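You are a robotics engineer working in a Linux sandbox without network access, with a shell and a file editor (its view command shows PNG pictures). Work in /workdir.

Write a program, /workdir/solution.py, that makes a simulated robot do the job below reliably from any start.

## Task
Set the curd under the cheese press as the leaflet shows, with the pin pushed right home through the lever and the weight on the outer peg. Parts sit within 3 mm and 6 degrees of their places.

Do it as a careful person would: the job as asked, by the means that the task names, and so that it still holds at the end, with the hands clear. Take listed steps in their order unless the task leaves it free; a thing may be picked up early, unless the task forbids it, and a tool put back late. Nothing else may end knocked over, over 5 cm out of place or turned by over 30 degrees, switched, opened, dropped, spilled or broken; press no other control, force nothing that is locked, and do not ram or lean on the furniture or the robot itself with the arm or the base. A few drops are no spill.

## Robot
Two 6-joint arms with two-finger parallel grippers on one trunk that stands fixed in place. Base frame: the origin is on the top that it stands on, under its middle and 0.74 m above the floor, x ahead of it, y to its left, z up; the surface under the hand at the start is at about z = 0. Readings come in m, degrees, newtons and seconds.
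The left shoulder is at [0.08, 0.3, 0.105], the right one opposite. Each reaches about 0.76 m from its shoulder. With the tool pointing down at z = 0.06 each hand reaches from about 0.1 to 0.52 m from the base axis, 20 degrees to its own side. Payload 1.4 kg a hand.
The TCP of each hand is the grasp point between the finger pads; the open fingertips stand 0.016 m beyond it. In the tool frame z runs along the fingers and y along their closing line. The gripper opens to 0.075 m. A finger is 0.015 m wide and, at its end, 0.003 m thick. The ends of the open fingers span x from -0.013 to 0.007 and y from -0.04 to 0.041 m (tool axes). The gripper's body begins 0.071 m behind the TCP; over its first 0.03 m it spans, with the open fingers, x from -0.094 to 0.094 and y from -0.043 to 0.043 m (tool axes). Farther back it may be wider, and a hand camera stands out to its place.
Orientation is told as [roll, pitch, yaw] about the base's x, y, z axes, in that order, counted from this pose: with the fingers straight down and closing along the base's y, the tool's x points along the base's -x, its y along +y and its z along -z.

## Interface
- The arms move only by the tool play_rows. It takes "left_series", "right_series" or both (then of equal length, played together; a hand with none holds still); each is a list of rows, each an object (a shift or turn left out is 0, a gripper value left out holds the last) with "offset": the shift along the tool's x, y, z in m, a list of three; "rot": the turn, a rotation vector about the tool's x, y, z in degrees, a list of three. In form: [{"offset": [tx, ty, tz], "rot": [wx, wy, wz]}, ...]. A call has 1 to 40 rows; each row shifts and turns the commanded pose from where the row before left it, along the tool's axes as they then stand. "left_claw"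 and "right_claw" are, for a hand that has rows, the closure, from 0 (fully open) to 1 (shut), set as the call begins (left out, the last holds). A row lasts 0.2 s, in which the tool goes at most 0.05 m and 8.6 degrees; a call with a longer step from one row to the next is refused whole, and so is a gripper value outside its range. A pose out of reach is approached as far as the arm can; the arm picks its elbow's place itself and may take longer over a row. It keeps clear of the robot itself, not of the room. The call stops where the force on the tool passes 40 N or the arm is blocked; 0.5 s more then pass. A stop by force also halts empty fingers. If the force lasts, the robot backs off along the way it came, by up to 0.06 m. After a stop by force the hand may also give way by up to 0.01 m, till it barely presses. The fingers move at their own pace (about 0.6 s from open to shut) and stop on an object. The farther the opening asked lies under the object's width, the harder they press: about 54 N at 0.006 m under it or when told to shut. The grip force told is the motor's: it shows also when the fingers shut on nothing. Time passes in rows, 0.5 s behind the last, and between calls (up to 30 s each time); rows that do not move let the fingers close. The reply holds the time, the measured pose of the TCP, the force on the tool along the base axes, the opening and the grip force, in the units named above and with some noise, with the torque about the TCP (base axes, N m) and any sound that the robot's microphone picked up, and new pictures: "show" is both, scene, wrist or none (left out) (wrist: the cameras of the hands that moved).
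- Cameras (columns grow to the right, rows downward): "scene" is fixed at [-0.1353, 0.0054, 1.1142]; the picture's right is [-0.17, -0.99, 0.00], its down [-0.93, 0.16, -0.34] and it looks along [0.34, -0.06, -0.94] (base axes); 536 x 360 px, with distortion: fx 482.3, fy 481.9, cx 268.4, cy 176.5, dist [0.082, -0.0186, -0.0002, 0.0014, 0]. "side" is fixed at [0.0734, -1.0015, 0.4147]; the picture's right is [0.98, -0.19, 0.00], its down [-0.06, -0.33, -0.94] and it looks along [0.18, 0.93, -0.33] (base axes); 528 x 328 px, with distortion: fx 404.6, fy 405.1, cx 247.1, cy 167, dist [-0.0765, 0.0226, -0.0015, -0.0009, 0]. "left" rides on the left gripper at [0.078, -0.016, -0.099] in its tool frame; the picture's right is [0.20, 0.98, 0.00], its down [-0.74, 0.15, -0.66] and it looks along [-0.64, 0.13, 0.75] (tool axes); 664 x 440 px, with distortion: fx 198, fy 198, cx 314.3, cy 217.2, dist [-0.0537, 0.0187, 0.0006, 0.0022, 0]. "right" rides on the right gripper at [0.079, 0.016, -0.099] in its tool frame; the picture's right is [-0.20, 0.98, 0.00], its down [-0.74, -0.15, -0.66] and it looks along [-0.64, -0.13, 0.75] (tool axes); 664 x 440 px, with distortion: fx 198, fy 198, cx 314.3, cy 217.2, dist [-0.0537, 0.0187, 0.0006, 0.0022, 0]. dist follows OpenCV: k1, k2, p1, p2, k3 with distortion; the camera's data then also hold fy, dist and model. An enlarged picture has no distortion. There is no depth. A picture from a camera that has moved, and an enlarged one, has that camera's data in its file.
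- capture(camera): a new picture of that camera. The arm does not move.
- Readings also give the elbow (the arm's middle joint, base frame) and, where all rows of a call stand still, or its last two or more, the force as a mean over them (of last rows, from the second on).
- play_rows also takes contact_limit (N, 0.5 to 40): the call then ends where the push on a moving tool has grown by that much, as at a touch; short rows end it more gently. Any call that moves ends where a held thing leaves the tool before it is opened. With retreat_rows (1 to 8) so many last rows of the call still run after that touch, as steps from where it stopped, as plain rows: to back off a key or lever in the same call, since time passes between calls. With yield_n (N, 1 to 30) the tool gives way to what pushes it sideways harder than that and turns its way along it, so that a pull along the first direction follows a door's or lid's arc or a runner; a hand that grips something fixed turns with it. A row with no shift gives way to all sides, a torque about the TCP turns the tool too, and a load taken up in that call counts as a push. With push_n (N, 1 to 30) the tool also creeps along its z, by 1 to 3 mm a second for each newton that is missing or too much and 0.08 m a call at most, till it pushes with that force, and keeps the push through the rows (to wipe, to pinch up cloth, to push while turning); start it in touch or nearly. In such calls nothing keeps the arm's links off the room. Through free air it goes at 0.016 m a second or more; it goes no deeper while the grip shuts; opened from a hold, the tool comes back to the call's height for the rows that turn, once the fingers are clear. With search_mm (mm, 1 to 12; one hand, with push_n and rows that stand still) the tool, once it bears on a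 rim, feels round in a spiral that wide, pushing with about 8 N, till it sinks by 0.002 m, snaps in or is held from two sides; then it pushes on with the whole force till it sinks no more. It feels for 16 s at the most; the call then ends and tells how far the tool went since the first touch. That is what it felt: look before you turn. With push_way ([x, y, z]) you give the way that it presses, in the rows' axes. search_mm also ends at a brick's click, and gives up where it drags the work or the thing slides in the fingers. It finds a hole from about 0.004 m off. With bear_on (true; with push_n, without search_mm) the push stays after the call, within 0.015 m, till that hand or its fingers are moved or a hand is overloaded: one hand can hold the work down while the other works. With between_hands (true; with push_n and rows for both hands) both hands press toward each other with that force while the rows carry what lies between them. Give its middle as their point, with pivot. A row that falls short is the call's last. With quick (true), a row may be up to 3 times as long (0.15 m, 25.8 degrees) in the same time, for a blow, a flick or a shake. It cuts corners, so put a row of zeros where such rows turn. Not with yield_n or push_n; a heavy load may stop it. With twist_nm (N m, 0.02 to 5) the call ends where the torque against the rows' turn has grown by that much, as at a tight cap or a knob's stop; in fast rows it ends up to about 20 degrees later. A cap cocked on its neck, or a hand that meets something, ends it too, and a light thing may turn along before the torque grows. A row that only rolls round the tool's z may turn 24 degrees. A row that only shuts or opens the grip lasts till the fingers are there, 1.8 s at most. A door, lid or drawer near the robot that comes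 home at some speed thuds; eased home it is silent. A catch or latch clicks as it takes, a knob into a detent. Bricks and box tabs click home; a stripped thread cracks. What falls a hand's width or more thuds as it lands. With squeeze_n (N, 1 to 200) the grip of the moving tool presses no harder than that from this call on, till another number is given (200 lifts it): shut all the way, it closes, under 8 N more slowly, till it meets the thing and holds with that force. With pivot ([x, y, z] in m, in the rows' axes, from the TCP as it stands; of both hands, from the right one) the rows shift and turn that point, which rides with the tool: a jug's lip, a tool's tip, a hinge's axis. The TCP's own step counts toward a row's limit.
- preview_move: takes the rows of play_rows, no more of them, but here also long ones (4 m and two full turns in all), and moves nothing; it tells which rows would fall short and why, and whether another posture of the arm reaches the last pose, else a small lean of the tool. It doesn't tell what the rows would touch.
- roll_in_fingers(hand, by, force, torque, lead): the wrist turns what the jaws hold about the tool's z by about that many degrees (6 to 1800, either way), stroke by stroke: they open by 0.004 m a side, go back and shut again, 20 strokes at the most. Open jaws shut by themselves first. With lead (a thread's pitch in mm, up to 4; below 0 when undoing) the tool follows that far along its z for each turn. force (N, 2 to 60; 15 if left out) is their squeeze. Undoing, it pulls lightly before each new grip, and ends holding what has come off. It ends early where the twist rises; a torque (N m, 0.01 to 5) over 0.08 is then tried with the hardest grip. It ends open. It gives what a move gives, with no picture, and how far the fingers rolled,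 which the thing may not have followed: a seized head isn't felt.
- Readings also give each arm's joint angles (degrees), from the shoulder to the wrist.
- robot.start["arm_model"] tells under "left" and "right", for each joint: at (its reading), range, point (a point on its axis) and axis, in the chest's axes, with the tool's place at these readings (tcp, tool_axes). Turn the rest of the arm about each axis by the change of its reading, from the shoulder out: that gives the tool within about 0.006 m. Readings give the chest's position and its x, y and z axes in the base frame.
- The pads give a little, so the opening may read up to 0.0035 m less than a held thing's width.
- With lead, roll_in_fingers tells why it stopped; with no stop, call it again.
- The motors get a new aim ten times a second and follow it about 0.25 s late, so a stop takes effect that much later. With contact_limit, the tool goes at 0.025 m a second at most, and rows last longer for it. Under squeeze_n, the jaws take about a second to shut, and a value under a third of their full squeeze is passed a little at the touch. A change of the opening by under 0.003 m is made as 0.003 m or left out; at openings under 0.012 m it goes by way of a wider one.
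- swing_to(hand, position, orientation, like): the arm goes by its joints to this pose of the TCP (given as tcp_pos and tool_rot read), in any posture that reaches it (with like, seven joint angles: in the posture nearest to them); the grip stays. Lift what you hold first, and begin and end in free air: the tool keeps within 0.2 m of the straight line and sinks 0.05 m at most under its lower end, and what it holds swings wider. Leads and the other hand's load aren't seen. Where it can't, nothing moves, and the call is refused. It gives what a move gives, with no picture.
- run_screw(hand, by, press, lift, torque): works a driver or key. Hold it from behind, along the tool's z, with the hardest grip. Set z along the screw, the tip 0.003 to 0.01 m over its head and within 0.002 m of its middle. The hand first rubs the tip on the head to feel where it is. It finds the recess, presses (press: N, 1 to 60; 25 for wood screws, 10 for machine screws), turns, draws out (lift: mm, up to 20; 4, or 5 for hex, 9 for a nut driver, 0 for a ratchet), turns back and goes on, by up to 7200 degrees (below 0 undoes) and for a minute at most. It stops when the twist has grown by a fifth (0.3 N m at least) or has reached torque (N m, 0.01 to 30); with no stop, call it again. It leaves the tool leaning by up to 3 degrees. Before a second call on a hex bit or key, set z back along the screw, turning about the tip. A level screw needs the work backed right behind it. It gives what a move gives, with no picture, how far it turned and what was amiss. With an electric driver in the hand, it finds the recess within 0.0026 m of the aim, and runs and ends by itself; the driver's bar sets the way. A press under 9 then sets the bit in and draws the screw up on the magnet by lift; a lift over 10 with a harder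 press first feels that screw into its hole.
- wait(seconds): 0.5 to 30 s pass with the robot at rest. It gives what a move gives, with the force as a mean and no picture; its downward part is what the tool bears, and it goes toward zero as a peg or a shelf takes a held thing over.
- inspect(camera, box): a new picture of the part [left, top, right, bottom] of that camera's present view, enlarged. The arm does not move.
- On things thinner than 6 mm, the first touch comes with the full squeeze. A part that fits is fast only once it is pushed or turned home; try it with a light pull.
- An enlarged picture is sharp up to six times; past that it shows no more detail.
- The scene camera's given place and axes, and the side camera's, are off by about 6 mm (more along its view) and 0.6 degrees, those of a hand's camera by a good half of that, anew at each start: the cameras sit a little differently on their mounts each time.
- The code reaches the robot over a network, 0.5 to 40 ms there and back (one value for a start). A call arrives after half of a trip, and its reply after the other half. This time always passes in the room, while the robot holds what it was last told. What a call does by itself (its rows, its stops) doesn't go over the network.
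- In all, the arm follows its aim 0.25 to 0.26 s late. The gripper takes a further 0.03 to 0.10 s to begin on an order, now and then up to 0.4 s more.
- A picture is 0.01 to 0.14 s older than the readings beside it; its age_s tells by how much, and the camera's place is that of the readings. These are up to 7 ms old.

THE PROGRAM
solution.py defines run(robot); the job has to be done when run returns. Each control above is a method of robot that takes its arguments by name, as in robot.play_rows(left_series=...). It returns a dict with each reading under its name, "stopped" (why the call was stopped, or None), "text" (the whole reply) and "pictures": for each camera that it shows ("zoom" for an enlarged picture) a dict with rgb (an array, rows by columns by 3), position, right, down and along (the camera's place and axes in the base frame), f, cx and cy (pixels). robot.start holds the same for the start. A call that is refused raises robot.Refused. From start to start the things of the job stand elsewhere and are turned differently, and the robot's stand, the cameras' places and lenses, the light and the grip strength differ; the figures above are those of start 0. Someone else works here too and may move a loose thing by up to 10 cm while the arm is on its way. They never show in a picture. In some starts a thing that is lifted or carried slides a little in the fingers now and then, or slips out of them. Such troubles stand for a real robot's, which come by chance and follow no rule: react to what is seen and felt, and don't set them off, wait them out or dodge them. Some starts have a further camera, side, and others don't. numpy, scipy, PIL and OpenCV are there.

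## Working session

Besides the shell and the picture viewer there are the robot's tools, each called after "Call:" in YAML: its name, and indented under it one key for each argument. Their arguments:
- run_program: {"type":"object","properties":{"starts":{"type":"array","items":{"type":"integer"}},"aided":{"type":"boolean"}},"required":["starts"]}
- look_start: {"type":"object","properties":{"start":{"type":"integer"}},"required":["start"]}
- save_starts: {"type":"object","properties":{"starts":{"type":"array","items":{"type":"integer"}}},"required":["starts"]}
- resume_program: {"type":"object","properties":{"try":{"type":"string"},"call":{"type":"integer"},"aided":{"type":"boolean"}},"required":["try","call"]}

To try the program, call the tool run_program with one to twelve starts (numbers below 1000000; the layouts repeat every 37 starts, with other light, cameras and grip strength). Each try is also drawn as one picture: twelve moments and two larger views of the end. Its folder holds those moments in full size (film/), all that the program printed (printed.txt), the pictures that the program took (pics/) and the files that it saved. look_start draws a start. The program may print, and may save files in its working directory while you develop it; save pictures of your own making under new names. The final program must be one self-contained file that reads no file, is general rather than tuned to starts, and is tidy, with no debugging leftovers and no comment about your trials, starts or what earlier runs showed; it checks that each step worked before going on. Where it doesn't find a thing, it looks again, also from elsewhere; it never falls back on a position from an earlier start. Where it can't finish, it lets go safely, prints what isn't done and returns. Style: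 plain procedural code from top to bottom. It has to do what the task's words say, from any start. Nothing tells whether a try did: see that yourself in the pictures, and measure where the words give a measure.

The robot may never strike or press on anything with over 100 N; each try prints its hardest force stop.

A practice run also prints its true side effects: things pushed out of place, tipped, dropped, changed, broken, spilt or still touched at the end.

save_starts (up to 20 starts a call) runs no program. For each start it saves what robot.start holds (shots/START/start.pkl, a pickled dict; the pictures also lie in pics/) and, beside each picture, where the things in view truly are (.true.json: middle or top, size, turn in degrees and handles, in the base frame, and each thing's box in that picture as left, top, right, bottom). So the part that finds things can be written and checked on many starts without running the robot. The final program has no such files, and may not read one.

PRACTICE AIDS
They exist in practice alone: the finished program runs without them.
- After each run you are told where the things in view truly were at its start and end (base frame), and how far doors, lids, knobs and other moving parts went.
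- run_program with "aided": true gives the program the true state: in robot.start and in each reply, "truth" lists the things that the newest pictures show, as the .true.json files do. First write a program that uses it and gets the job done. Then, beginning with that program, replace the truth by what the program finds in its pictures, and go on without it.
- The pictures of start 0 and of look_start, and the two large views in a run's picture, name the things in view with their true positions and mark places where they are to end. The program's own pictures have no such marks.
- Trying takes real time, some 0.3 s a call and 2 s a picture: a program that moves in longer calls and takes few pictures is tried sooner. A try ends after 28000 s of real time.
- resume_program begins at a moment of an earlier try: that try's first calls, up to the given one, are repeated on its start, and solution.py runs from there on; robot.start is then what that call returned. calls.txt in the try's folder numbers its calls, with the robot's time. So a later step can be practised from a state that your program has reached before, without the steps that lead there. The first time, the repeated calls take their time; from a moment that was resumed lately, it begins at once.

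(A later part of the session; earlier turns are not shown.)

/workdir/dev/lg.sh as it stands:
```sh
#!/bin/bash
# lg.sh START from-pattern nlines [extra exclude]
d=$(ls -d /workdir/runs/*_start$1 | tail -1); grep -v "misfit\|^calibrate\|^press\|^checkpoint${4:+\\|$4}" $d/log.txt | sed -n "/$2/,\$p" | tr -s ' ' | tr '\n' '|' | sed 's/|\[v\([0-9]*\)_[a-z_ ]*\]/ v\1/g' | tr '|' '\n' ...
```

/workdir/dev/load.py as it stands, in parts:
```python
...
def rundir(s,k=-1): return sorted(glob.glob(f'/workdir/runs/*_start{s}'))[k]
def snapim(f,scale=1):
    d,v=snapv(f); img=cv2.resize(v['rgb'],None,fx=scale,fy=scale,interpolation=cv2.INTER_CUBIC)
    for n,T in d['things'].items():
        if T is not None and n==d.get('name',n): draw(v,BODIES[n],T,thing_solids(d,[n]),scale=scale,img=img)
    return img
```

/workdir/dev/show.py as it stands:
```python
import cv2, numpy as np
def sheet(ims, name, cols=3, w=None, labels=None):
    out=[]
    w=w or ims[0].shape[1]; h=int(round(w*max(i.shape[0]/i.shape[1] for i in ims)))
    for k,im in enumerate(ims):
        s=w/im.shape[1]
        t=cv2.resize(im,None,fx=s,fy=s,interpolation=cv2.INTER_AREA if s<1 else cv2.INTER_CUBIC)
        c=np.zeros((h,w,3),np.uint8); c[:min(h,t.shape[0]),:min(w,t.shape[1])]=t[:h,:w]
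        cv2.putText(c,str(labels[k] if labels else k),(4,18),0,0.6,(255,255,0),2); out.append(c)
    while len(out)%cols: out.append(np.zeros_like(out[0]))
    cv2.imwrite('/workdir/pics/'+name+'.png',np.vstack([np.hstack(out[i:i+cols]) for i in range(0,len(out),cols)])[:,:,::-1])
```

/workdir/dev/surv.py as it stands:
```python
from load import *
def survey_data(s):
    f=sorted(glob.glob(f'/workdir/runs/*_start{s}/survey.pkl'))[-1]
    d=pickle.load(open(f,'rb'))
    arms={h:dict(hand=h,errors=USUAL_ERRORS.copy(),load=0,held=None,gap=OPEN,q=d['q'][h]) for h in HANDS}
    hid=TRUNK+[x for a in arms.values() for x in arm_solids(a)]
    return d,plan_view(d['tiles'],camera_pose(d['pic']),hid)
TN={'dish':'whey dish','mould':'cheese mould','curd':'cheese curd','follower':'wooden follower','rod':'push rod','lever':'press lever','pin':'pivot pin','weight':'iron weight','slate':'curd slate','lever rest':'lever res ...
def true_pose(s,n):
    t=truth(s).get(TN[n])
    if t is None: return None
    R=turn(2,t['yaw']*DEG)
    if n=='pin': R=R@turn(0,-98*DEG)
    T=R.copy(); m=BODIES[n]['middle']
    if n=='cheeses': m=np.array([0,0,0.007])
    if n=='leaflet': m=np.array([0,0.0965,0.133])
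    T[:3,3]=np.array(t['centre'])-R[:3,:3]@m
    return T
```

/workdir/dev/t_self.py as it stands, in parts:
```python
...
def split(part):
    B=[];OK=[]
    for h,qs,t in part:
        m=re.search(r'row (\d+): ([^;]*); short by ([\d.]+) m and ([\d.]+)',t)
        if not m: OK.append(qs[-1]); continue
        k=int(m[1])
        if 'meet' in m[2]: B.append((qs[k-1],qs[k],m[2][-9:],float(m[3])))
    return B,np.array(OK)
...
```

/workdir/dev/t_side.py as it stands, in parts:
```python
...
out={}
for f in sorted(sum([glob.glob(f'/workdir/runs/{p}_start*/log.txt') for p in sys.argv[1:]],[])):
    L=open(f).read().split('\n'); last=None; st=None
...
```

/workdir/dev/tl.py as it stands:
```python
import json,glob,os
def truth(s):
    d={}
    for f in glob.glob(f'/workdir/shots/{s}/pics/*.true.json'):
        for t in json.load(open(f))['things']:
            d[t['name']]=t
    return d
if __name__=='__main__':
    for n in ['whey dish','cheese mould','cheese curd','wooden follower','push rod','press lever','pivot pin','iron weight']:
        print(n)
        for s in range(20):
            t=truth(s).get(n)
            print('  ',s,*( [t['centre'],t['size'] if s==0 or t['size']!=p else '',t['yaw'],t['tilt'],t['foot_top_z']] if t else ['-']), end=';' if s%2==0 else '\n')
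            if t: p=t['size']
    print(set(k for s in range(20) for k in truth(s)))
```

Call:
run_program:
  starts: [81,82,83,84,85,86,87,88]

```text
start 81: the program ran to its end; ended at 826 s after 589 calls; force stops 0; side effects: none; picture: runs/035_start81/film.png
truly, at the start (base frame, m): whey dish middle [0.317, 0.12, 0.011], turned 165.0 degrees; cheese mould middle [0.147, -0.109, 0.035], turned -109.0 degrees; cheese curd middle [0.283, 0.307, 0.028], turned -4.0 degrees; wooden follower middle [0.262, -0.285, 0.018], turned -95.0 degrees; push rod middle [0.15, -0.243, 0.022], turned -91.0 degrees; press lever middle [0.544, -0.438, 0.021], turned -76.0 degrees; pivot pin middle [0.336, -0.377, 0.01], turned -83.0 degrees; iron weight middle [0.258, -0.499, 0.023], turned 30.0 degrees; pin rest middle [0.35, -0.325, 0.014], turned -90.0 degrees; curd slate middle [0.337, 0.283, 0.004], turned -101.0 degrees; lever rest middle [0.445, -0.4, 0.007], turned -90.0 degrees; rod rest middle [0.255, -0.415, 0.01], turned -90.0 degrees; leaflet middle [0.514, 0.059, 0.133], turned -88.0 degrees; ripening cheese middle [0.65, -0.465, 0.034], turned -90.0 degrees; ripening cheese middle [0.65, -0.54, 0.034], turned -90.0 degrees; ripening slats middle [0.65, -0.54, 0.007], turned -90.0 degrees
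truly, at the end (base frame, m): whey dish middle [0.299, -0.085, 0.031], turned -121.0 degrees; cheese mould middle [0.3, -0.085, 0.059], turned -74.0 degrees; cheese curd middle [0.301, -0.085, 0.048], turned -41.0 degrees; wooden follower middle [0.3, -0.085, 0.09], turned -27.0 degrees; push rod middle [0.3, -0.085, 0.116], turned 105.0 degrees; press lever middle [0.301, -0.103, 0.158], turned -89.0 degrees; pivot pin middle [0.292, 0.005, 0.15], turned -90.0 degrees; iron weight middle [0.302, -0.206, 0.182], turned -29.0 degrees
Trouble: forced drop
Trouble: forced drop
Trouble: forced drop
Trouble: stopped in row 5 (right hand): the held thing left the tool; the commanded pose is now the measured one
The curd is under the press.

start 82: the program ran to its end; ended at 993 s after 493 calls; force stops 0; side effects: none; picture: runs/035_start82/film.png
truly, at the start (base frame, m): whey dish middle [0.425, 0.091, 0.011], turned 168.0 degrees; cheese mould middle [0.361, 0.232, 0.035], turned 133.0 degrees; cheese curd middle [0.252, 0.223, 0.024], turned 126.0 degrees; wooden follower middle [0.314, -0.404, 0.018], turned -28.0 degrees; push rod middle [0.416, -0.127, 0.022], turned -67.0 degrees; press lever middle [0.445, -0.297, 0.035], turned -90.0 degrees; pivot pin middle [0.289, -0.217, 0.01], turned 177.0 degrees; iron weight middle [0.328, -0.315, 0.023], turned -113.0 degrees; lever rest middle [0.445, -0.3, 0.007], turned -90.0 degrees; curd slate middle [0.275, 0.345, 0.004], turned -90.0 degrees; rod rest middle [0.255, -0.315, 0.01], turned -90.0 degrees; pin rest middle [0.247, -0.223, 0.014], turned -99.0 degrees; ripening cheese middle [0.65, -0.365, 0.034], turned -90.0 degrees; ripening cheese middle [0.65, -0.44, 0.034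], turned -90.0 degrees; ripening slats middle [0.65, -0.44, 0.007], turned -90.0 degrees; leaflet middle [0.63, 0.08, 0.133], turned -87.0 degrees
truly, at the end (base frame, m): whey dish middle [0.3, 0.014, 0.031], turned 110.0 degrees; cheese mould middle [0.3, 0.014, 0.059], turned -122.0 degrees; cheese curd middle [0.3, 0.012, 0.048], turned 150.0 degrees; wooden follower middle [0.343, -0.038, 0.05], turned 35.0 degrees; push rod middle [0.416, -0.127, 0.022], turned -67.0 degrees; press lever middle [0.445, -0.297, 0.035], turned -90.0 degrees; pivot pin middle [0.289, -0.217, 0.01], turned 177.0 degrees; iron weight middle [0.328, -0.315, 0.023], turned -113.0 degrees
Trouble: forced drop
Trouble: the follower cannot be taken as planned
Trouble: the follower is not where it was
Trouble: the follower is not where it was
Trouble: the fingers did not close on the follower as they should
Trouble: the follower is not where it was
Trouble: the follower is not where it was
Trouble: the follower cannot be taken as planned
Trouble: the follower is not where it was
Trouble: the follower is not where it was
Trouble: the follower cannot be taken as planned
Trouble: the follower cannot be taken as planned
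Not done: follower, rod, lever, pin, weight

start 83: the program ran to its end; ended at 1178 s after 627 calls; force stops 0; side effects: none; picture: runs/035_start83/film.png
truly, at the start (base frame, m): whey dish middle [0.396, 0.17, 0.011], turned 93.0 degrees; cheese mould middle [0.184, 0.279, 0.035], turned -178.0 degrees; cheese curd middle [0.104, 0.079, 0.024], turned -152.0 degrees; wooden follower middle [0.03, -0.167, 0.018], turned -53.0 degrees; push rod middle [0.139, -0.096, 0.022], turned 160.0 degrees; press lever middle [0.442, -0.062, 0.021], turned -87.0 degrees; pivot pin middle [0.332, -0.103, 0.01], turned 147.0 degrees; iron weight middle [0.32, -0.293, 0.023], turned -57.0 degrees; lever rest middle [0.402, -0.179, 0.007], turned -92.0 degrees; pin rest middle [0.3, -0.175, 0.014], turned -90.0 degrees; ripening cheese middle [0.6, -0.315, 0.034], turned -90.0 degrees; rod rest middle [0.205, -0.265, 0.01], turned -90.0 degrees; curd slate middle [0.225, 0.395, 0.004], turned -90.0 degrees; ripening cheese middle [0.6, -0.39, 0.034], turned -90.0 degrees; ripening slats middle [0.6, -0.39, 0.007], turned -90.0 degrees; ripening cheese middle [0.6, -0.465, 0.034], turned -90.0 degrees
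truly, at the end (base frame, m): whey dish middle [0.25, 0.065, 0.031], turned -27.0 degrees; cheese mould middle [0.251, 0.065, 0.059], turned -58.0 degrees; cheese curd middle [0.253, 0.064, 0.048], turned -124.0 degrees; wooden follower middle [0.251, 0.064, 0.09], turned 60.0 degrees; push rod middle [0.252, 0.064, 0.116], turned 160.0 degrees; press lever middle [0.349, 0.035, 0.014], turned -84.0 degrees; pivot pin middle [0.361, -0.165, 0.01], turned 102.0 degrees; iron weight middle [0.32, -0.293, 0.023], turned -57.0 degrees
Trouble: forced drop
Trouble: the curd cannot be taken as planned
Trouble: forced drop
Trouble: the lever is not where it was
Trouble: forced drop
Trouble: the lever cannot be taken as it lies
Trouble: the lever is nowhere to be seen
Trouble: the lever cannot be taken as it lies
Trouble: the lever cannot be taken as it lies
Trouble: the lever cannot be taken as it lies
Trouble: the lever cannot be taken as it lies
Trouble: the lever cannot be taken as it lies
Trouble: the lever cannot be taken as it lies
Trouble: the lever cannot be taken as it lies
Trouble: the lever cannot be taken as it lies
Not done: lever, pin, weight

start 84: the program ran to its end; ended at 1100 s after 717 calls; force stops 0; side effects: none; picture: runs/035_start84/film.png
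truly, at the start (base frame, m): whey dish middle [0.386, 0.235, 0.011], turned -48.0 degrees; cheese mould middle [0.201, 0.292, 0.035], turned 176.0 degrees; cheese curd middle [0.139, 0.162, 0.024], turned 64.0 degrees; wooden follower middle [0.274, -0.394, 0.018], turned 128.0 degrees; push rod middle [0.464, -0.233, 0.022], turned -162.0 degrees; press lever middle [0.389, -0.268, 0.035], turned -92.0 degrees; pivot pin middle [0.359, -0.056, 0.01], turned -31.0 degrees; iron weight middle [0.292, -0.246, 0.023], turned 28.0 degrees; lever rest middle [0.389, -0.271, 0.007], turned -92.0 degrees; pin rest middle [0.3, -0.175, 0.014], turned -90.0 degrees; ripening cheese middle [0.6, -0.315, 0.034], turned -90.0 degrees; rod rest middle [0.205, -0.265, 0.01], turned -90.0 degrees; curd slate middle [0.225, 0.395, 0.004], turned -90.0 degrees; ripening cheese middle [0.6, -0.39, 0.034], turned -90.0 degrees; ripening slats middle [0.6, -0.39, 0.007], turned -90.0 degrees; leaflet middle [0.575, 0.093, 0.133], turned -90.0 degrees
truly, at the end (base frame, m): whey dish middle [0.249, 0.065, 0.031], turned -63.0 degrees; cheese mould middle [0.248, 0.066, 0.059], turned 115.0 degrees; cheese curd middle [0.248, 0.064, 0.048], turned 47.0 degrees; wooden follower middle [0.248, 0.066, 0.09], turned -112.0 degrees; push rod middle [0.248, 0.065, 0.116], turned -102.0 degrees; press lever middle [0.25, 0.047, 0.158], turned -90.0 degrees; pivot pin middle [0.242, 0.155, 0.15], turned -90.0 degrees; iron weight middle [0.251, -0.055, 0.182], turned 177.0 degrees
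Trouble: forced drop
Trouble: the curd is nowhere to be seen
Trouble: the curd is nowhere to be seen
Trouble: forced drop
Trouble: forced drop
The curd is under the press.

start 85: the program ran to its end; ended at 1551 s after 710 calls; force stops 0; side effects: none; picture: runs/035_start85/film.png
truly, at the start (base frame, m): whey dish middle [0.43, 0.085, 0.011], turned 9.0 degrees; cheese mould middle [0.162, 0.027, 0.035], turned 35.0 degrees; cheese curd middle [0.222, 0.285, 0.028], turned -64.0 degrees; wooden follower middle [0.434, -0.155, 0.018], turned -39.0 degrees; push rod middle [0.221, -0.348, 0.022], turned -127.0 degrees; press lever middle [0.476, -0.415, 0.035], turned -87.0 degrees; pivot pin middle [0.283, -0.252, 0.01], turned -93.0 degrees; iron weight middle [0.335, -0.438, 0.023], turned -47.0 degrees; pin rest middle [0.35, -0.325, 0.014], turned -90.0 degrees; lever rest middle [0.476, -0.417, 0.007], turned -87.0 degrees; curd slate middle [0.262, 0.24, 0.004], turned -109.0 degrees; rod rest middle [0.255, -0.415, 0.01], turned -90.0 degrees; ripening cheese middle [0.65, -0.465, 0.034], turned -90.0 degrees; leaflet middle [0.629, -0.034, 0.133], turned -90.0 degrees; ripening cheese middle [0.65, -0.54, 0.034], turned -90.0 degrees; ripening slats middle [0.65, -0.54, 0.007], turned -90.0 degrees
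truly, at the end (base frame, m): whey dish middle [0.299, -0.086, 0.031], turned -38.0 degrees; cheese mould middle [0.3, -0.085, 0.059], turned -139.0 degrees; cheese curd middle [0.3, -0.085, 0.048], turned -117.0 degrees; wooden follower middle [0.3, -0.084, 0.09], turned -6.0 degrees; push rod middle [0.34, -0.181, 0.03], turned -87.0 degrees; press lever middle [0.476, -0.415, 0.035], turned -87.0 degrees; pivot pin middle [0.283, -0.252, 0.01], turned -93.0 degrees; iron weight middle [0.335, -0.438, 0.023], turned -47.0 degrees
Trouble: forced drop
Trouble: stopped in row 5 (right hand): the held thing left the tool; the commanded pose is now the measured one
Trouble: forced drop
Trouble: forced drop
Trouble: the rod is not where it was
Trouble: the rod cannot be taken as it lies
Trouble: the rod is not where it was
Trouble: the rod cannot be taken as planned
Trouble: the rod cannot be taken as it lies
Trouble: the rod is not where it was
Trouble: the rod is not where it was
Trouble: the rod cannot be taken as it lies
Trouble: the rod cannot be taken as it lies
Trouble: the rod cannot be taken as planned
Trouble: the rod is not where it was
Not done: rod, lever, pin, weight

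start 86: the program ran to its end; ended at 2776 s after 930 calls; force stops 0; side effects: none; picture: runs/035_start86/film.png
truly, at the start (base frame, m): whey dish middle [0.171, -0.1, 0.011], turned 153.0 degrees; cheese mould middle [0.322, 0.101, 0.035], turned 67.0 degrees; cheese curd middle [0.146, 0.177, 0.024], turned 56.0 degrees; wooden follower middle [0.151, -0.34, 0.018], turned -93.0 degrees; push rod middle [0.146, -0.223, 0.022], turned -96.0 degrees; press lever middle [0.456, -0.414, 0.035], turned -91.0 degrees; pivot pin middle [0.355, -0.401, 0.01], turned 43.0 degrees; iron weight middle [0.221, -0.516, 0.023], turned 12.0 degrees; pin rest middle [0.364, -0.325, 0.014], turned -112.0 degrees; lever rest middle [0.456, -0.416, 0.007], turned -91.0 degrees; curd slate middle [0.275, 0.245, 0.004], turned -90.0 degrees; rod rest middle [0.255, -0.415, 0.01], turned -90.0 degrees; leaflet middle [0.626, -0.104, 0.133], turned -82.0 degrees; ripening cheese middle [0.65, -0.465, 0.034], turned -90.0 degrees; ripening cheese middle [0.65, -0.54, 0.034], turned -90.0 degrees; ripening slats middle [0.65, -0.54, 0.007], turned -90.0 degrees
truly, at the end (base frame, m): whey dish middle [0.221, -0.085, 0.029], turned 152.0 degrees; cheese mould middle [0.322, 0.101, 0.035], turned 67.0 degrees; cheese curd middle [0.146, 0.177, 0.024], turned 56.0 degrees; wooden follower middle [0.151, -0.34, 0.018], turned -93.0 degrees; push rod middle [0.146, -0.223, 0.022], turned -96.0 degrees; press lever middle [0.456, -0.414, 0.035], turned -91.0 degrees; pivot pin middle [0.355, -0.401, 0.01], turned 43.0 degrees; iron weight middle [0.221, -0.516, 0.023], turned 12.0 degrees
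Trouble: forced drop
Trouble: the dish is not where it was
Trouble: the dish is nowhere to be seen
Trouble: the dish is nowhere to be seen
Trouble: the dish is not where it was
Trouble: the dish is nowhere to be seen
Trouble: the dish is nowhere to be seen
Trouble: the dish is nowhere to be seen
Trouble: the dish is nowhere to be seen
Trouble: the dish is nowhere to be seen
Trouble: the dish is nowhere to be seen
Trouble: the dish is nowhere to be seen
Not done: dish, mould, curd, follower, rod, lever, pin, weight

start 87: the program ran to its end; ended at 926 s after 603 calls; force stops 0; side effects: none; picture: runs/035_start87/film.png
truly, at the start (base frame, m): whey dish middle [0.446, 0.027, 0.011], turned 176.0 degrees; cheese mould middle [0.406, 0.275, 0.035], turned -100.0 degrees; cheese curd middle [0.185, 0.378, 0.031], turned -175.0 degrees; wooden follower middle [0.164, -0.063, 0.018], turned 115.0 degrees; push rod middle [0.149, -0.181, 0.022], turned -27.0 degrees; press lever middle [0.468, -0.246, 0.035], turned -92.0 degrees; pivot pin middle [0.369, -0.171, 0.01], turned -89.0 degrees; iron weight middle [0.235, -0.247, 0.023], turned -91.0 degrees; pin rest middle [0.35, -0.225, 0.014], turned -90.0 degrees; lever rest middle [0.468, -0.249, 0.007], turned -92.0 degrees; rod rest middle [0.255, -0.315, 0.01], turned -90.0 degrees; curd slate middle [0.221, 0.371, 0.004], turned -84.0 degrees; ripening cheese middle [0.65, -0.365, 0.034], turned -90.0 degrees; leaflet middle [0.633, 0.108, 0.133], turned -92.0 degrees; ripening cheese middle [0.65, -0.44, 0.034], turned -90.0 degrees; ripening slats middle [0.65, -0.44, 0.007], turned -90.0 degrees
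truly, at the end (base frame, m): whey dish middle [0.299, 0.016, 0.031], turned 179.0 degrees; cheese mould middle [0.299, 0.016, 0.059], turned 8.0 degrees; cheese curd middle [0.299, 0.015, 0.048], turned 154.0 degrees; wooden follower middle [0.298, 0.017, 0.09], turned 129.0 degrees; push rod middle [0.298, 0.016, 0.116], turned -27.0 degrees; press lever middle [0.392, -0.023, 0.021], turned -75.0 degrees; pivot pin middle [0.368, -0.397, 0.01], turned 90.0 degrees; iron weight middle [0.235, -0.247, 0.023], turned -91.0 degrees
Trouble: forced drop
Trouble: forced drop
Trouble: the lever cannot be taken as it lies
Trouble: the lever cannot be taken as planned
Trouble: the lever cannot be taken as it lies
Trouble: the lever cannot be taken as planned
Trouble: the lever cannot be taken as it lies
Trouble: the lever cannot be taken as it lies
Trouble: the lever cannot be taken as it lies
Trouble: the lever cannot be taken as planned
Trouble: the lever cannot be taken as it lies
Trouble: the lever does not go in
Not done: lever, pin, weight

start 88: the program ran to its end; ended at 912 s after 687 calls; force stops 0; side effects: none; picture: runs/035_start88/film.png
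truly, at the start (base frame, m): whey dish middle [0.34, 0.221, 0.011], turned -19.0 degrees; cheese mould middle [0.155, 0.195, 0.035], turned 80.0 degrees; cheese curd middle [0.153, 0.398, 0.024], turned 135.0 degrees; wooden follower middle [0.157, -0.295, 0.018], turned -111.0 degrees; push rod middle [0.184, -0.045, 0.022], turned 88.0 degrees; press lever middle [0.526, -0.324, 0.021], turned -73.0 degrees; pivot pin middle [0.522, -0.142, 0.01], turned -131.0 degrees; iron weight middle [0.382, -0.394, 0.023], turned -2.0 degrees; lever rest middle [0.445, -0.3, 0.007], turned -90.0 degrees; curd slate middle [0.275, 0.345, 0.004], turned -90.0 degrees; rod rest middle [0.255, -0.315, 0.01], turned -90.0 degrees; pin rest middle [0.451, -0.134, 0.014], turned -50.0 degrees; leaflet middle [0.602, 0.143, 0.133], turned -91.0 degrees; ripening cheese middle [0.65, -0.365, 0.034], turned -90.0 degrees; ripening cheese middle [0.65, -0.44, 0.034], turned -90.0 degrees; ripening slats middle [0.65, -0.44, 0.007], turned -90.0 degrees
truly, at the end (base frame, m): whey dish middle [0.299, 0.015, 0.031], turned 178.0 degrees; cheese mould middle [0.3, 0.015, 0.059], turned 66.0 degrees; cheese curd middle [0.301, 0.015, 0.048], turned 70.0 degrees; wooden follower middle [0.3, 0.015, 0.09], turned 66.0 degrees; push rod middle [0.299, 0.015, 0.116], turned 74.0 degrees; press lever middle [0.301, -0.003, 0.158], turned -90.0 degrees; pivot pin middle [0.292, 0.105, 0.15], turned -88.0 degrees; iron weight middle [0.3, -0.106, 0.183], turned 29.0 degrees
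Trouble: forced drop
Trouble: forced drop
Trouble: the curd cannot be taken as planned
Trouble: the left arm does not get where it should
Trouble: forced drop
Trouble: stopped in row 6 (right hand): the held thing left the tool; the commanded pose is now the measured one
The curd is under the press.
```

```bash
cd /workdir; grep -H "^DROP " runs/035_start*/log.txt | sed 's#runs/035_##; s#/log.txt##' | tr '\n' ';'; python - <<'E'
import cv2,glob,numpy as np
ims=[]
for s in (82,83,85,86,87):
    f=sorted(glob.glob(f'/workdir/runs/035_start{s}/film/*.png'))[-1]
    im=cv2.imread(f); print(f,im.shape)
im=cv2.imread('/workdir/runs/035_start82/film.png'); print(im.shape)
E
cat dev/sn.py
```

```text
start81:DROP mould 87 [  4. -87.  98.];start81:DROP follower 95 [ 95.   8. 135.];start81:DROP weight 67 [172.  21. 203.];start82:DROP follower 72 [ 58.  43. 148.];start83:DROP curd 27 [ -9. -26. 149.];start83:DROP follower 79 [ 68. -49. 139.];start83:DROP lever 69 [ 33.  65. 178.];start84:DROP curd 18 [-10. -12. 149.];start84:DROP pin 70 [-43. -25. 199.];start84:DROP weight 8 [128.   0. 233.];start85:DROP dish 9 [-1.  8. 77.];start85:DROP mould 51 [-13. -47. 117.];start85:DROP rod 100 [ 94.   8. 145.];start86:DROP dish 37 [ -1. -40.  69.];start87:DROP dish 89 [ -4.  74. 118.];start87:DROP lever 30 [ 38.  22. 191.];start88:DROP dish 68 [ 10. -17. 128.];start88:DROP curd 77 [-45.  61. 164.];start88:DROP pin 19 [-83. -67. 190.];/workdir/runs/035_start82/film/11_993s.png (400, 640, 3)
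/workdir/runs/035_start83/film/11_1178s.png (400, 640, 3)
/workdir/runs/035_start85/film/11_1551s.png (400, 640, 3)
/workdir/runs/035_start86/film/11_2776s.png (400, 640, 3)
/workdir/runs/035_start87/film/11_926s.png (400, 640, 3)
(1000, 1280, 3)
from load import *
# sn.py start[:k] cols width pattern...
a=sys.argv[1].split(':'); d=rundir(a[0],int(a[1]) if len(a)>1 else -1); fs=[f for p in sys.argv[4:] for f in sorted(glob.glob(f'{d}/v*{p}*.pkl'))]
sheet([snapim(f) for f in fs],'a',cols=int(sys.argv[2]),w=int(sys.argv[3]),labels=[f.split('/')[-1][1:-4] for f in fs])
```

```bash
cd /workdir/dev; python - <<'E'
from load import *
fs=[]
for s,n in ((82,'follower'),(83,'lever'),(85,'rod'),(86,'dish'),(87,'lever')):
    d=rundir(str(s),-1)
    L=open(d+'/log.txt').read().split('\n'); k=max(i for i,l in enumerate(L) if l.startswith('DROP '+n))
    tags=[l[1:-1] for l in L[k:] if l.startswith('[v') and (('look_'+n) in l or ('wide_'+n) in l or ('on_'+n) in l)]
    print(s,tags[:8])
    fs+=[f'{d}/{t}.pkl' for t in tags[:3]]
sheet([snapim(f) for f in fs],'a',cols=3,w=440,labels=[f.split('/')[-2][-2:]+f.split('/')[-1][1:-4] for f in fs])
E
```

```text
82 ['v053_on_follower', 'v055_on_follower', 'v059_look_follower', 'v060_wide_follower', 'v061_look_follower', 'v062_wide_follower', 'v063_look_follower', 'v064_wide_follower']
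83 ['v108_on_lever', 'v110_on_lever', 'v114_wide_lever', 'v115_wide_lever', 'v116_wide_lever', 'v117_wide_lever', 'v118_wide_lever', 'v119_wide_lever']
85 ['v089_on_rod', 'v091_on_rod', 'v095_wide_rod', 'v096_wide_rod', 'v097_wide_rod', 'v098_wide_rod', 'v099_wide_rod', 'v100_wide_rod']
86 ['v024_on_dish', 'v026_on_dish', 'v028_wide_dish', 'v029_wide_dish', 'v030_wide_dish', 'v031_wide_dish', 'v032_look_dish', 'v033_wide_dish']
87 ['v090_on_lever', 'v092_on_lever', 'v096_wide_lever', 'v097_wide_lever', 'v098_look_lever', 'v099_wide_lever', 'v100_wide_lever', 'v101_wide_lever']
```

View /workdir/pics/a.png

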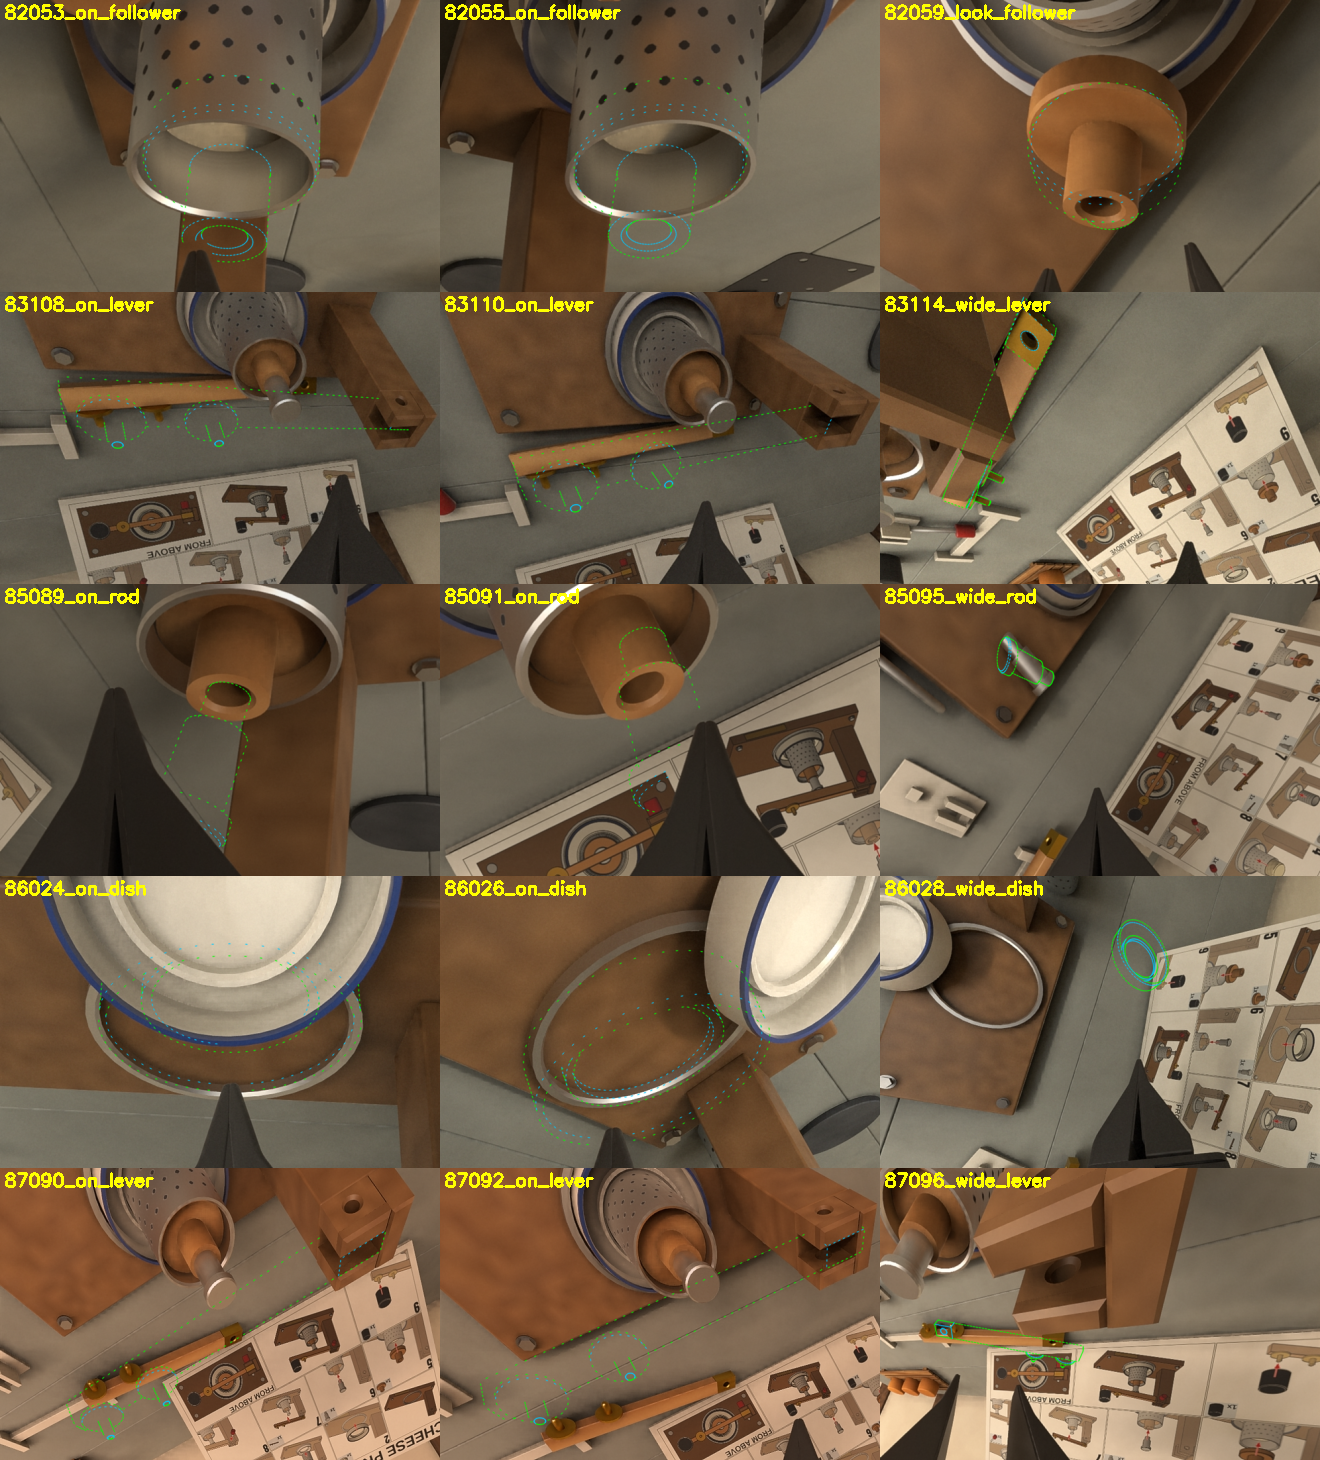

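```bash
cd /workdir/dev; cat load.py; cat t_search.py | head -40; ./lg.sh 85 "DROP rod" 46 "^settle\|^\[v\|^TEXT\|^plan" | cut -c1-120
```

```text
import glob, pickle, sys, time
for _f in sorted(glob.glob('/workdir/src/[a-y]_*.py')): exec(compile(open(_f).read(), _f, 'exec'))
say=print
from show import sheet
from tl import truth
np.set_printoptions(precision=2,suppress=True,linewidth=170)
def draw(v, shape, frame, others=[], scale=1, img=None, col=(0,255,0)):
    im = cv2.resize(v['rgb'], None, fx=scale, fy=scale, interpolation=cv2.INTER_CUBIC) if img is None else img
    _, u, n, w = outline(v, shape, frame, others)
    for a, b, s in zip(u, n, w):
        p = (a + 0.5) * scale - 0.5; t = np.array([b[1], -b[0]]) * 1.5
        cv2.line(im, tuple(np.round((p - t) * 8).astype(int)), tuple(np.round((p + t) * 8).astype(int)), col if s==1 else (0, 200, 255), 1, cv2.LINE_AA, 3)
    return im
def mask(v, solids, img=None):
    H,W=v['rgb'].shape[:2]; u=grid(np.arange(H),np.arange(W))[:,::-1]; r=rays_through(v,u); e=v['at'][:3,3]
    d=np.array([ray_depth(s,e,r) for s in solids]); m=np.where(np.isfinite(d.min(0)),d.argmin(0)+1,0).reshape(H,W)
    im=(v['rgb'] if img is None else img).copy(); b=(m!=np.roll(m,1,0))|(m!=np.roll(m,1,1)); im[b]=(0,255,0); return im
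def start(s): return pickle.load(open(f'/workdir/shots/{s}/start.pkl','rb'))
def snapv(f):
    d=pickle.load(open(f,'rb'))
    v=make_view(dict(rgb=d['rgb'],f=d['f'],cx=d['centre'][0],cy=d['centre'][1]),d['at'],d['hiders'])
    if 'ref' in d:
        t=d['tone']; g=t[0]-(t[1]-t[2])/3; v=toned(v,d['ref']-np.array([g+t[1],g,g-t[2]]))
    return d,v
def rundir(s,k=-1): return sorted(glob.glob(f'/workdir/runs/*_start{s}'))[k]
def snapim(f,scale=1):
    d,v=snapv(f); img=cv2.resize(v['rgb'],None,fx=scale,fy=scale,interpolation=cv2.INTER_CUBIC)
    for n,T in d['things'].items():
        if T is not None and n==d.get('name',n): draw(v,BODIES[n],T,thing_solids(d,[n]),scale=scale,img=img)
    return img
from surv import *
for s in map(int,sys.argv[1:]):
    t0=time.time(); d,v=survey_data(s); set_tone(v,[]); img=v['rgb'].copy(); out=[]
    cell=dict(things={},scene=camera_pose(d['pic']),arms={h:dict(hand=h,errors=USUAL_ERRORS.copy(),load=0,held=None,gap=OPEN,q=d['q'][h]) for h in HANDS})
    find_press(cell,v); find_things(cell,v,SEARCH_ORDER)
    for n in SEARCH_ORDER:
        T=cell['things'].get(n); G=true_pose(s,n); e='-'
        if T is not None:
            draw(v,BODIES[n],T,thing_solids(cell,[n]),img=img)
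            if G is not None: e='%.0f'%(1000*np.linalg.norm(carry(T,BODIES[n]['middle'][None])-carry(G,BODIES[n]['middle'][None])))
        out.append(f'{n[:7]} {cell["worth"][n]:.2f} e{e};')
    print(s,(cell['things']['press'][:2,3]*1000).round(1),*out,'%.0fs'%(time.time()-t0),flush=True)
    cv2.imwrite(f'/workdir/pics/s{s}.png',img[50:850,100:1450,::-1])
    pickle.dump(cell,open(f'/tmp/cell{s}.pkl','wb'))
DROP rod 100 [ 94. 8. 145.]
TROUBLE forced drop 
placed rod False 0.35 [ 2.7 -1.5 13.8 -10.3 -0.1 0. ]
placed rod False 0.35 [ -7.4 -13. 7.7 -0.4 9.5 0. ]
placed follower True 0.89 [ 0.4 -0.8 -0.6 -0.6 -0.4 0. ]
seated follower [-0.6 0.9 0.7]
===== rod
survey {'leaflet': 0.95, 'cheeses': 0.21, 'dish': 0.93, 'curd': 0.91, 'lever': 0.79, 'follower': 0.87, 'pin': 0.73, 'sla
search near rod 0.23
search near rod 0.32
search near rod 0.32
search near rod 0.29
search near rod 0.31
search near rod 0.35
search near rod 0.37
search near rod 0.38
search near rod 0.39
choose rod [-inf -inf] -2.12 right [ 407. -438. 7. -43. 75. 49.]
look rod 0.13 [ 1.2 -8.3 -0.3 0.1 0.1 -0.8] [ 466.8 -527.3 9.9]
search near rod 0.3
TROUBLE the rod is not where it was 
placed rod False 0.32 [ 2.2 1.3 13. 0. -1.3 -0. ]
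placed rod False 0.18 [-14.7 -13.2 6.2 -0.6 9.5 0. ]
placed follower True 0.94 [ 0.7 0. -0.8 -0.6 -0.4 -0. ]
seated follower [-0.8 0.7 0.7]
===== rod
survey {'leaflet': 0.95, 'cheeses': 0.19, 'dish': 0.93, 'curd': 0.91, 'lever': 0.78, 'follower': 0.87, 'pin': 0.72, 'sla
search near rod 0.2
search near rod 0.3
search near rod 0.31
search near rod 0.4
choose rod [-inf -inf] -inf left None
search near rod 0.34
search near rod 0.34
search near rod 0.43
TROUBLE the rod cannot be taken as it lies 
===== rod
choose rod [-inf -inf] -2.76 right [ 156. -431. 7. -29. 79. 33.]
look rod 0.1 [-1. -9.4 0.7 -0.4 -0.2 0.5] [ 463.9 -529.6 10.6]
search near rod 0.27
TROUBLE the rod is not where it was 
placed rod False 0.24 [ 2.5 2.6 -14.3 0.1 -0.1 -0. ]
placed rod False 0.17 [ -9.4 -10.6 13.7 -0.3 10.3 0. ]
placed follower True 0.91 [ 0.7 0.2 -0.7 -0.5 -0.3 -0. ]
seated follower [-0.7 0.7 0.6]
===== rod
```

```bash
cd /workdir/dev; ./lg.sh 87 "DROP lever" 110 "^settle\|^\[v\|^TEXT\|^search near\|^=====" | cut -c1-110 | tail -75
```

```text
look lever 0.51 [-0.4 0.6 -3.9 2.7 -0.7 1.2] [499.6 -74.5 11.2]
TROUBLE the lever cannot be taken as planned 
choose pin [-inf 5.11] 7.61 right None
choose weight [5.11 5.73] 8.23 right None
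choose lever [-inf -inf] -inf left None
TROUBLE the lever cannot be taken as it lies 
choose pin [-inf 5.11] 7.61 right None
choose weight [5.11 5.73] 8.23 right None
choose lever [-inf -inf] -inf left None
TROUBLE the lever cannot be taken as it lies 
choose pin [-inf 5.11] 7.61 right None
choose weight [5.11 5.73] 8.23 right None
choose lever [-inf -inf] -inf left None
TROUBLE the lever cannot be taken as it lies 
choose pin [-inf 5.11] 7.61 right None
choose weight [5.11 5.73] 8.23 right None
choose lever [-0.51 -0.36] 2.14 left None
look lever 0.52 [ 5.3 -1.6 -7.3 -3.4 -1.4 -1.6] [499.4 -76.5 11.7]
TROUBLE the lever cannot be taken as planned 
choose pin [-inf 5.11] 7.61 right None
choose weight [5.11 5.73] 8.23 right None
choose lever [-inf -inf] -inf left None
TROUBLE the lever cannot be taken as it lies 
choose pin [-inf 5.11] 7.61 right None
choose weight [5.11 5.73] 8.23 right None
choose lever [0.42 0.61] 3.11 left None
look lever 0.4 [-7.8 -8.9 9.4 -2. 1.2 -1.9] [486. -84.9 26.9]
plan left 3.75 236 [-46. 47. 61. 40. 9. 58.] vetoes 0
look lever 0.43 [ 0.5 3.9 5.1 3.2 -0.4 2. ] [490.1 -81.8 25.9]
plan left 3.59 236 [-46. 50. 56. 45. 6. 57.] vetoes 0
look lever 0.43 [ 0.1 1.3 -3.6 -1.2 0.1 -0.5] [489.2 -80.3 24.6]
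plan left 3.69 236 [-46. 48. 59. 42. 7. 57.] vetoes 0
feel [-0.4 -0.4 -3. 0.3 0.3 0.6] [-6. 6.9 -1. ] None
feel [-0.5 1.2 -0.4 0.2 0. 0.3] [ 5.3 -3.7 1. ] None
closed lever 0.022 [-0.3 0.8 -0.8 0.1 0. -0.3]
grip lever 0.4 0.61 [-4. 0.3 8.5 -0.1 -4.8 -0.4] 0.0213
plan left 2.33 0 [-83. 14. 143. -70. -69. 86.] vetoes 0
grip lever 0.65 0.66 [-0.2 -0.1 -0.6 0. -0.6 0.1] 0.0213
grip lever 0.57 0.68 [ 1.7 0.1 0. 0.1 -0.1 -0. ] 0.0213
feel [ 0.2 -0.3 -2.4 -1.5 0.5 -0.2] [-2.1 3.5 4.1] None
feel [ 0. 0.5 -1.2 -1.5 0.2 -0.1] [-1.2 -0.4 2.6] None
grip lever 0.19 0.59 [ 8.5 0.2 -1.9 -0.2 8.9 -0.6] 0.0216
inside lever [ 3.2 18.2 9. ]
grip lever 0.54 0.59 [ 0.7 0.4 0.7 -0.3 -1.3 -0.6] 0.0213
plan left 2.35 0 [-83. 12. 146. -70. -62. 87.] vetoes 0
grip lever 0.59 0.61 [-0.5 0.5 2. -0.2 -1.5 -0.2] 0.0211
grip lever 0.64 0.65 [-0.7 -0.1 0.4 -0. -0.9 0.3] 0.0211
feel [ 0.3 0.1 -3.5 -0.8 0.5 0. ] [-1.2 3.2 5.1] None
feel [-0.1 0.3 -1.1 -1.4 0.7 0. ] [ 0.5 -4.7 1.6] None
grip lever 0.52 0.56 [-1.1 -0.3 -1. 0.3 1. 0.8] 0.0213
inside lever [5.7 5.9 2.5]
grip lever 0.59 0.61 [ 0.8 0.5 1.4 -0.2 -1.8 -0.2] 0.0213
feel [ 0.5 -0.2 -2.6 -1.5 0.8 0.2] [ 0.2 -0.5 7.3] None
feel [-0.1 0.8 -1.7 -1.5 0.3 -0.3] [-0.8 4.6 4.4] None
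grip lever 0.57 0.58 [-0.8 -0.2 -0.5 0.3 -0.2 1. ] 0.0213
inside lever [6.7 5.5 2.5]
grip lever 0.62 0.62 [ 0.2 0.2 0.8 -0.2 -1. -0.2] 0.0213
feel [-0.7 0.1 -3.1 -0.9 0.3 -0.1] [-2. -0.2 7.6] None
feel [ 0.2 0.8 -1.3 -0.9 0.3 -0. ] [ 0.4 -1. 8.7] None
grip lever 0.53 0.57 [-0.4 0.1 0. 0.2 1.5 0.9] 0.0216
inside lever [5.2 6.1 2.4]
grip lever 0.61 0.66 [ 1.3 0.6 1.9 -0.3 -2. -0.8] 0.0213
feel [-0.2 0.6 -1.4 -1. 0.3 -0.2] [ 0.4 -3.2 2.9] None
grip lever 0.58 0.6 [-0.5 -0. -0.5 0.2 2.4 0.9] 0.0218
inside lever [5.6 7.5 3.3]
grip lever 0.58 0.6 [ 0.5 -0.1 0.7 -0.1 -3.5 -0.2] 0.0213
feel [ 0.8 0.5 -2.2 -0.9 0.2 -0.2] [0.8 3.5 3.6] None
feel [ 0.3 0.3 -1.7 -0.8 0.2 -0.2] [ 1.1 -1.2 7.2] None
grip lever 0.58 0.58 [-0.1 0.1 0.8 0.1 0.5 0.8] 0.0213
inside lever [5.2 4.6 1.7]
TROUBLE the lever does not go in 
feel [ 0.7 0.5 -183. -0.4 0.2 0.5] [ 2.3 -4. -3.2] stopped in row 3 (left hand): the force on the tool changed
feel [ 0.4 0.6 -181. -1.6 0.5 0.4] [ 0.6 -0.8 -3.3] stopped in row 3 (left hand): the force on the tool change
feel [ 0.5 0.8 -178.2 -2.8 0.9 0.5] [-0.1 -1.9 -4.1] stopped in row 3 (left hand): the force on the tool chang
END ['dish', 'mould', 'curd', 'follower', 'rod']
```

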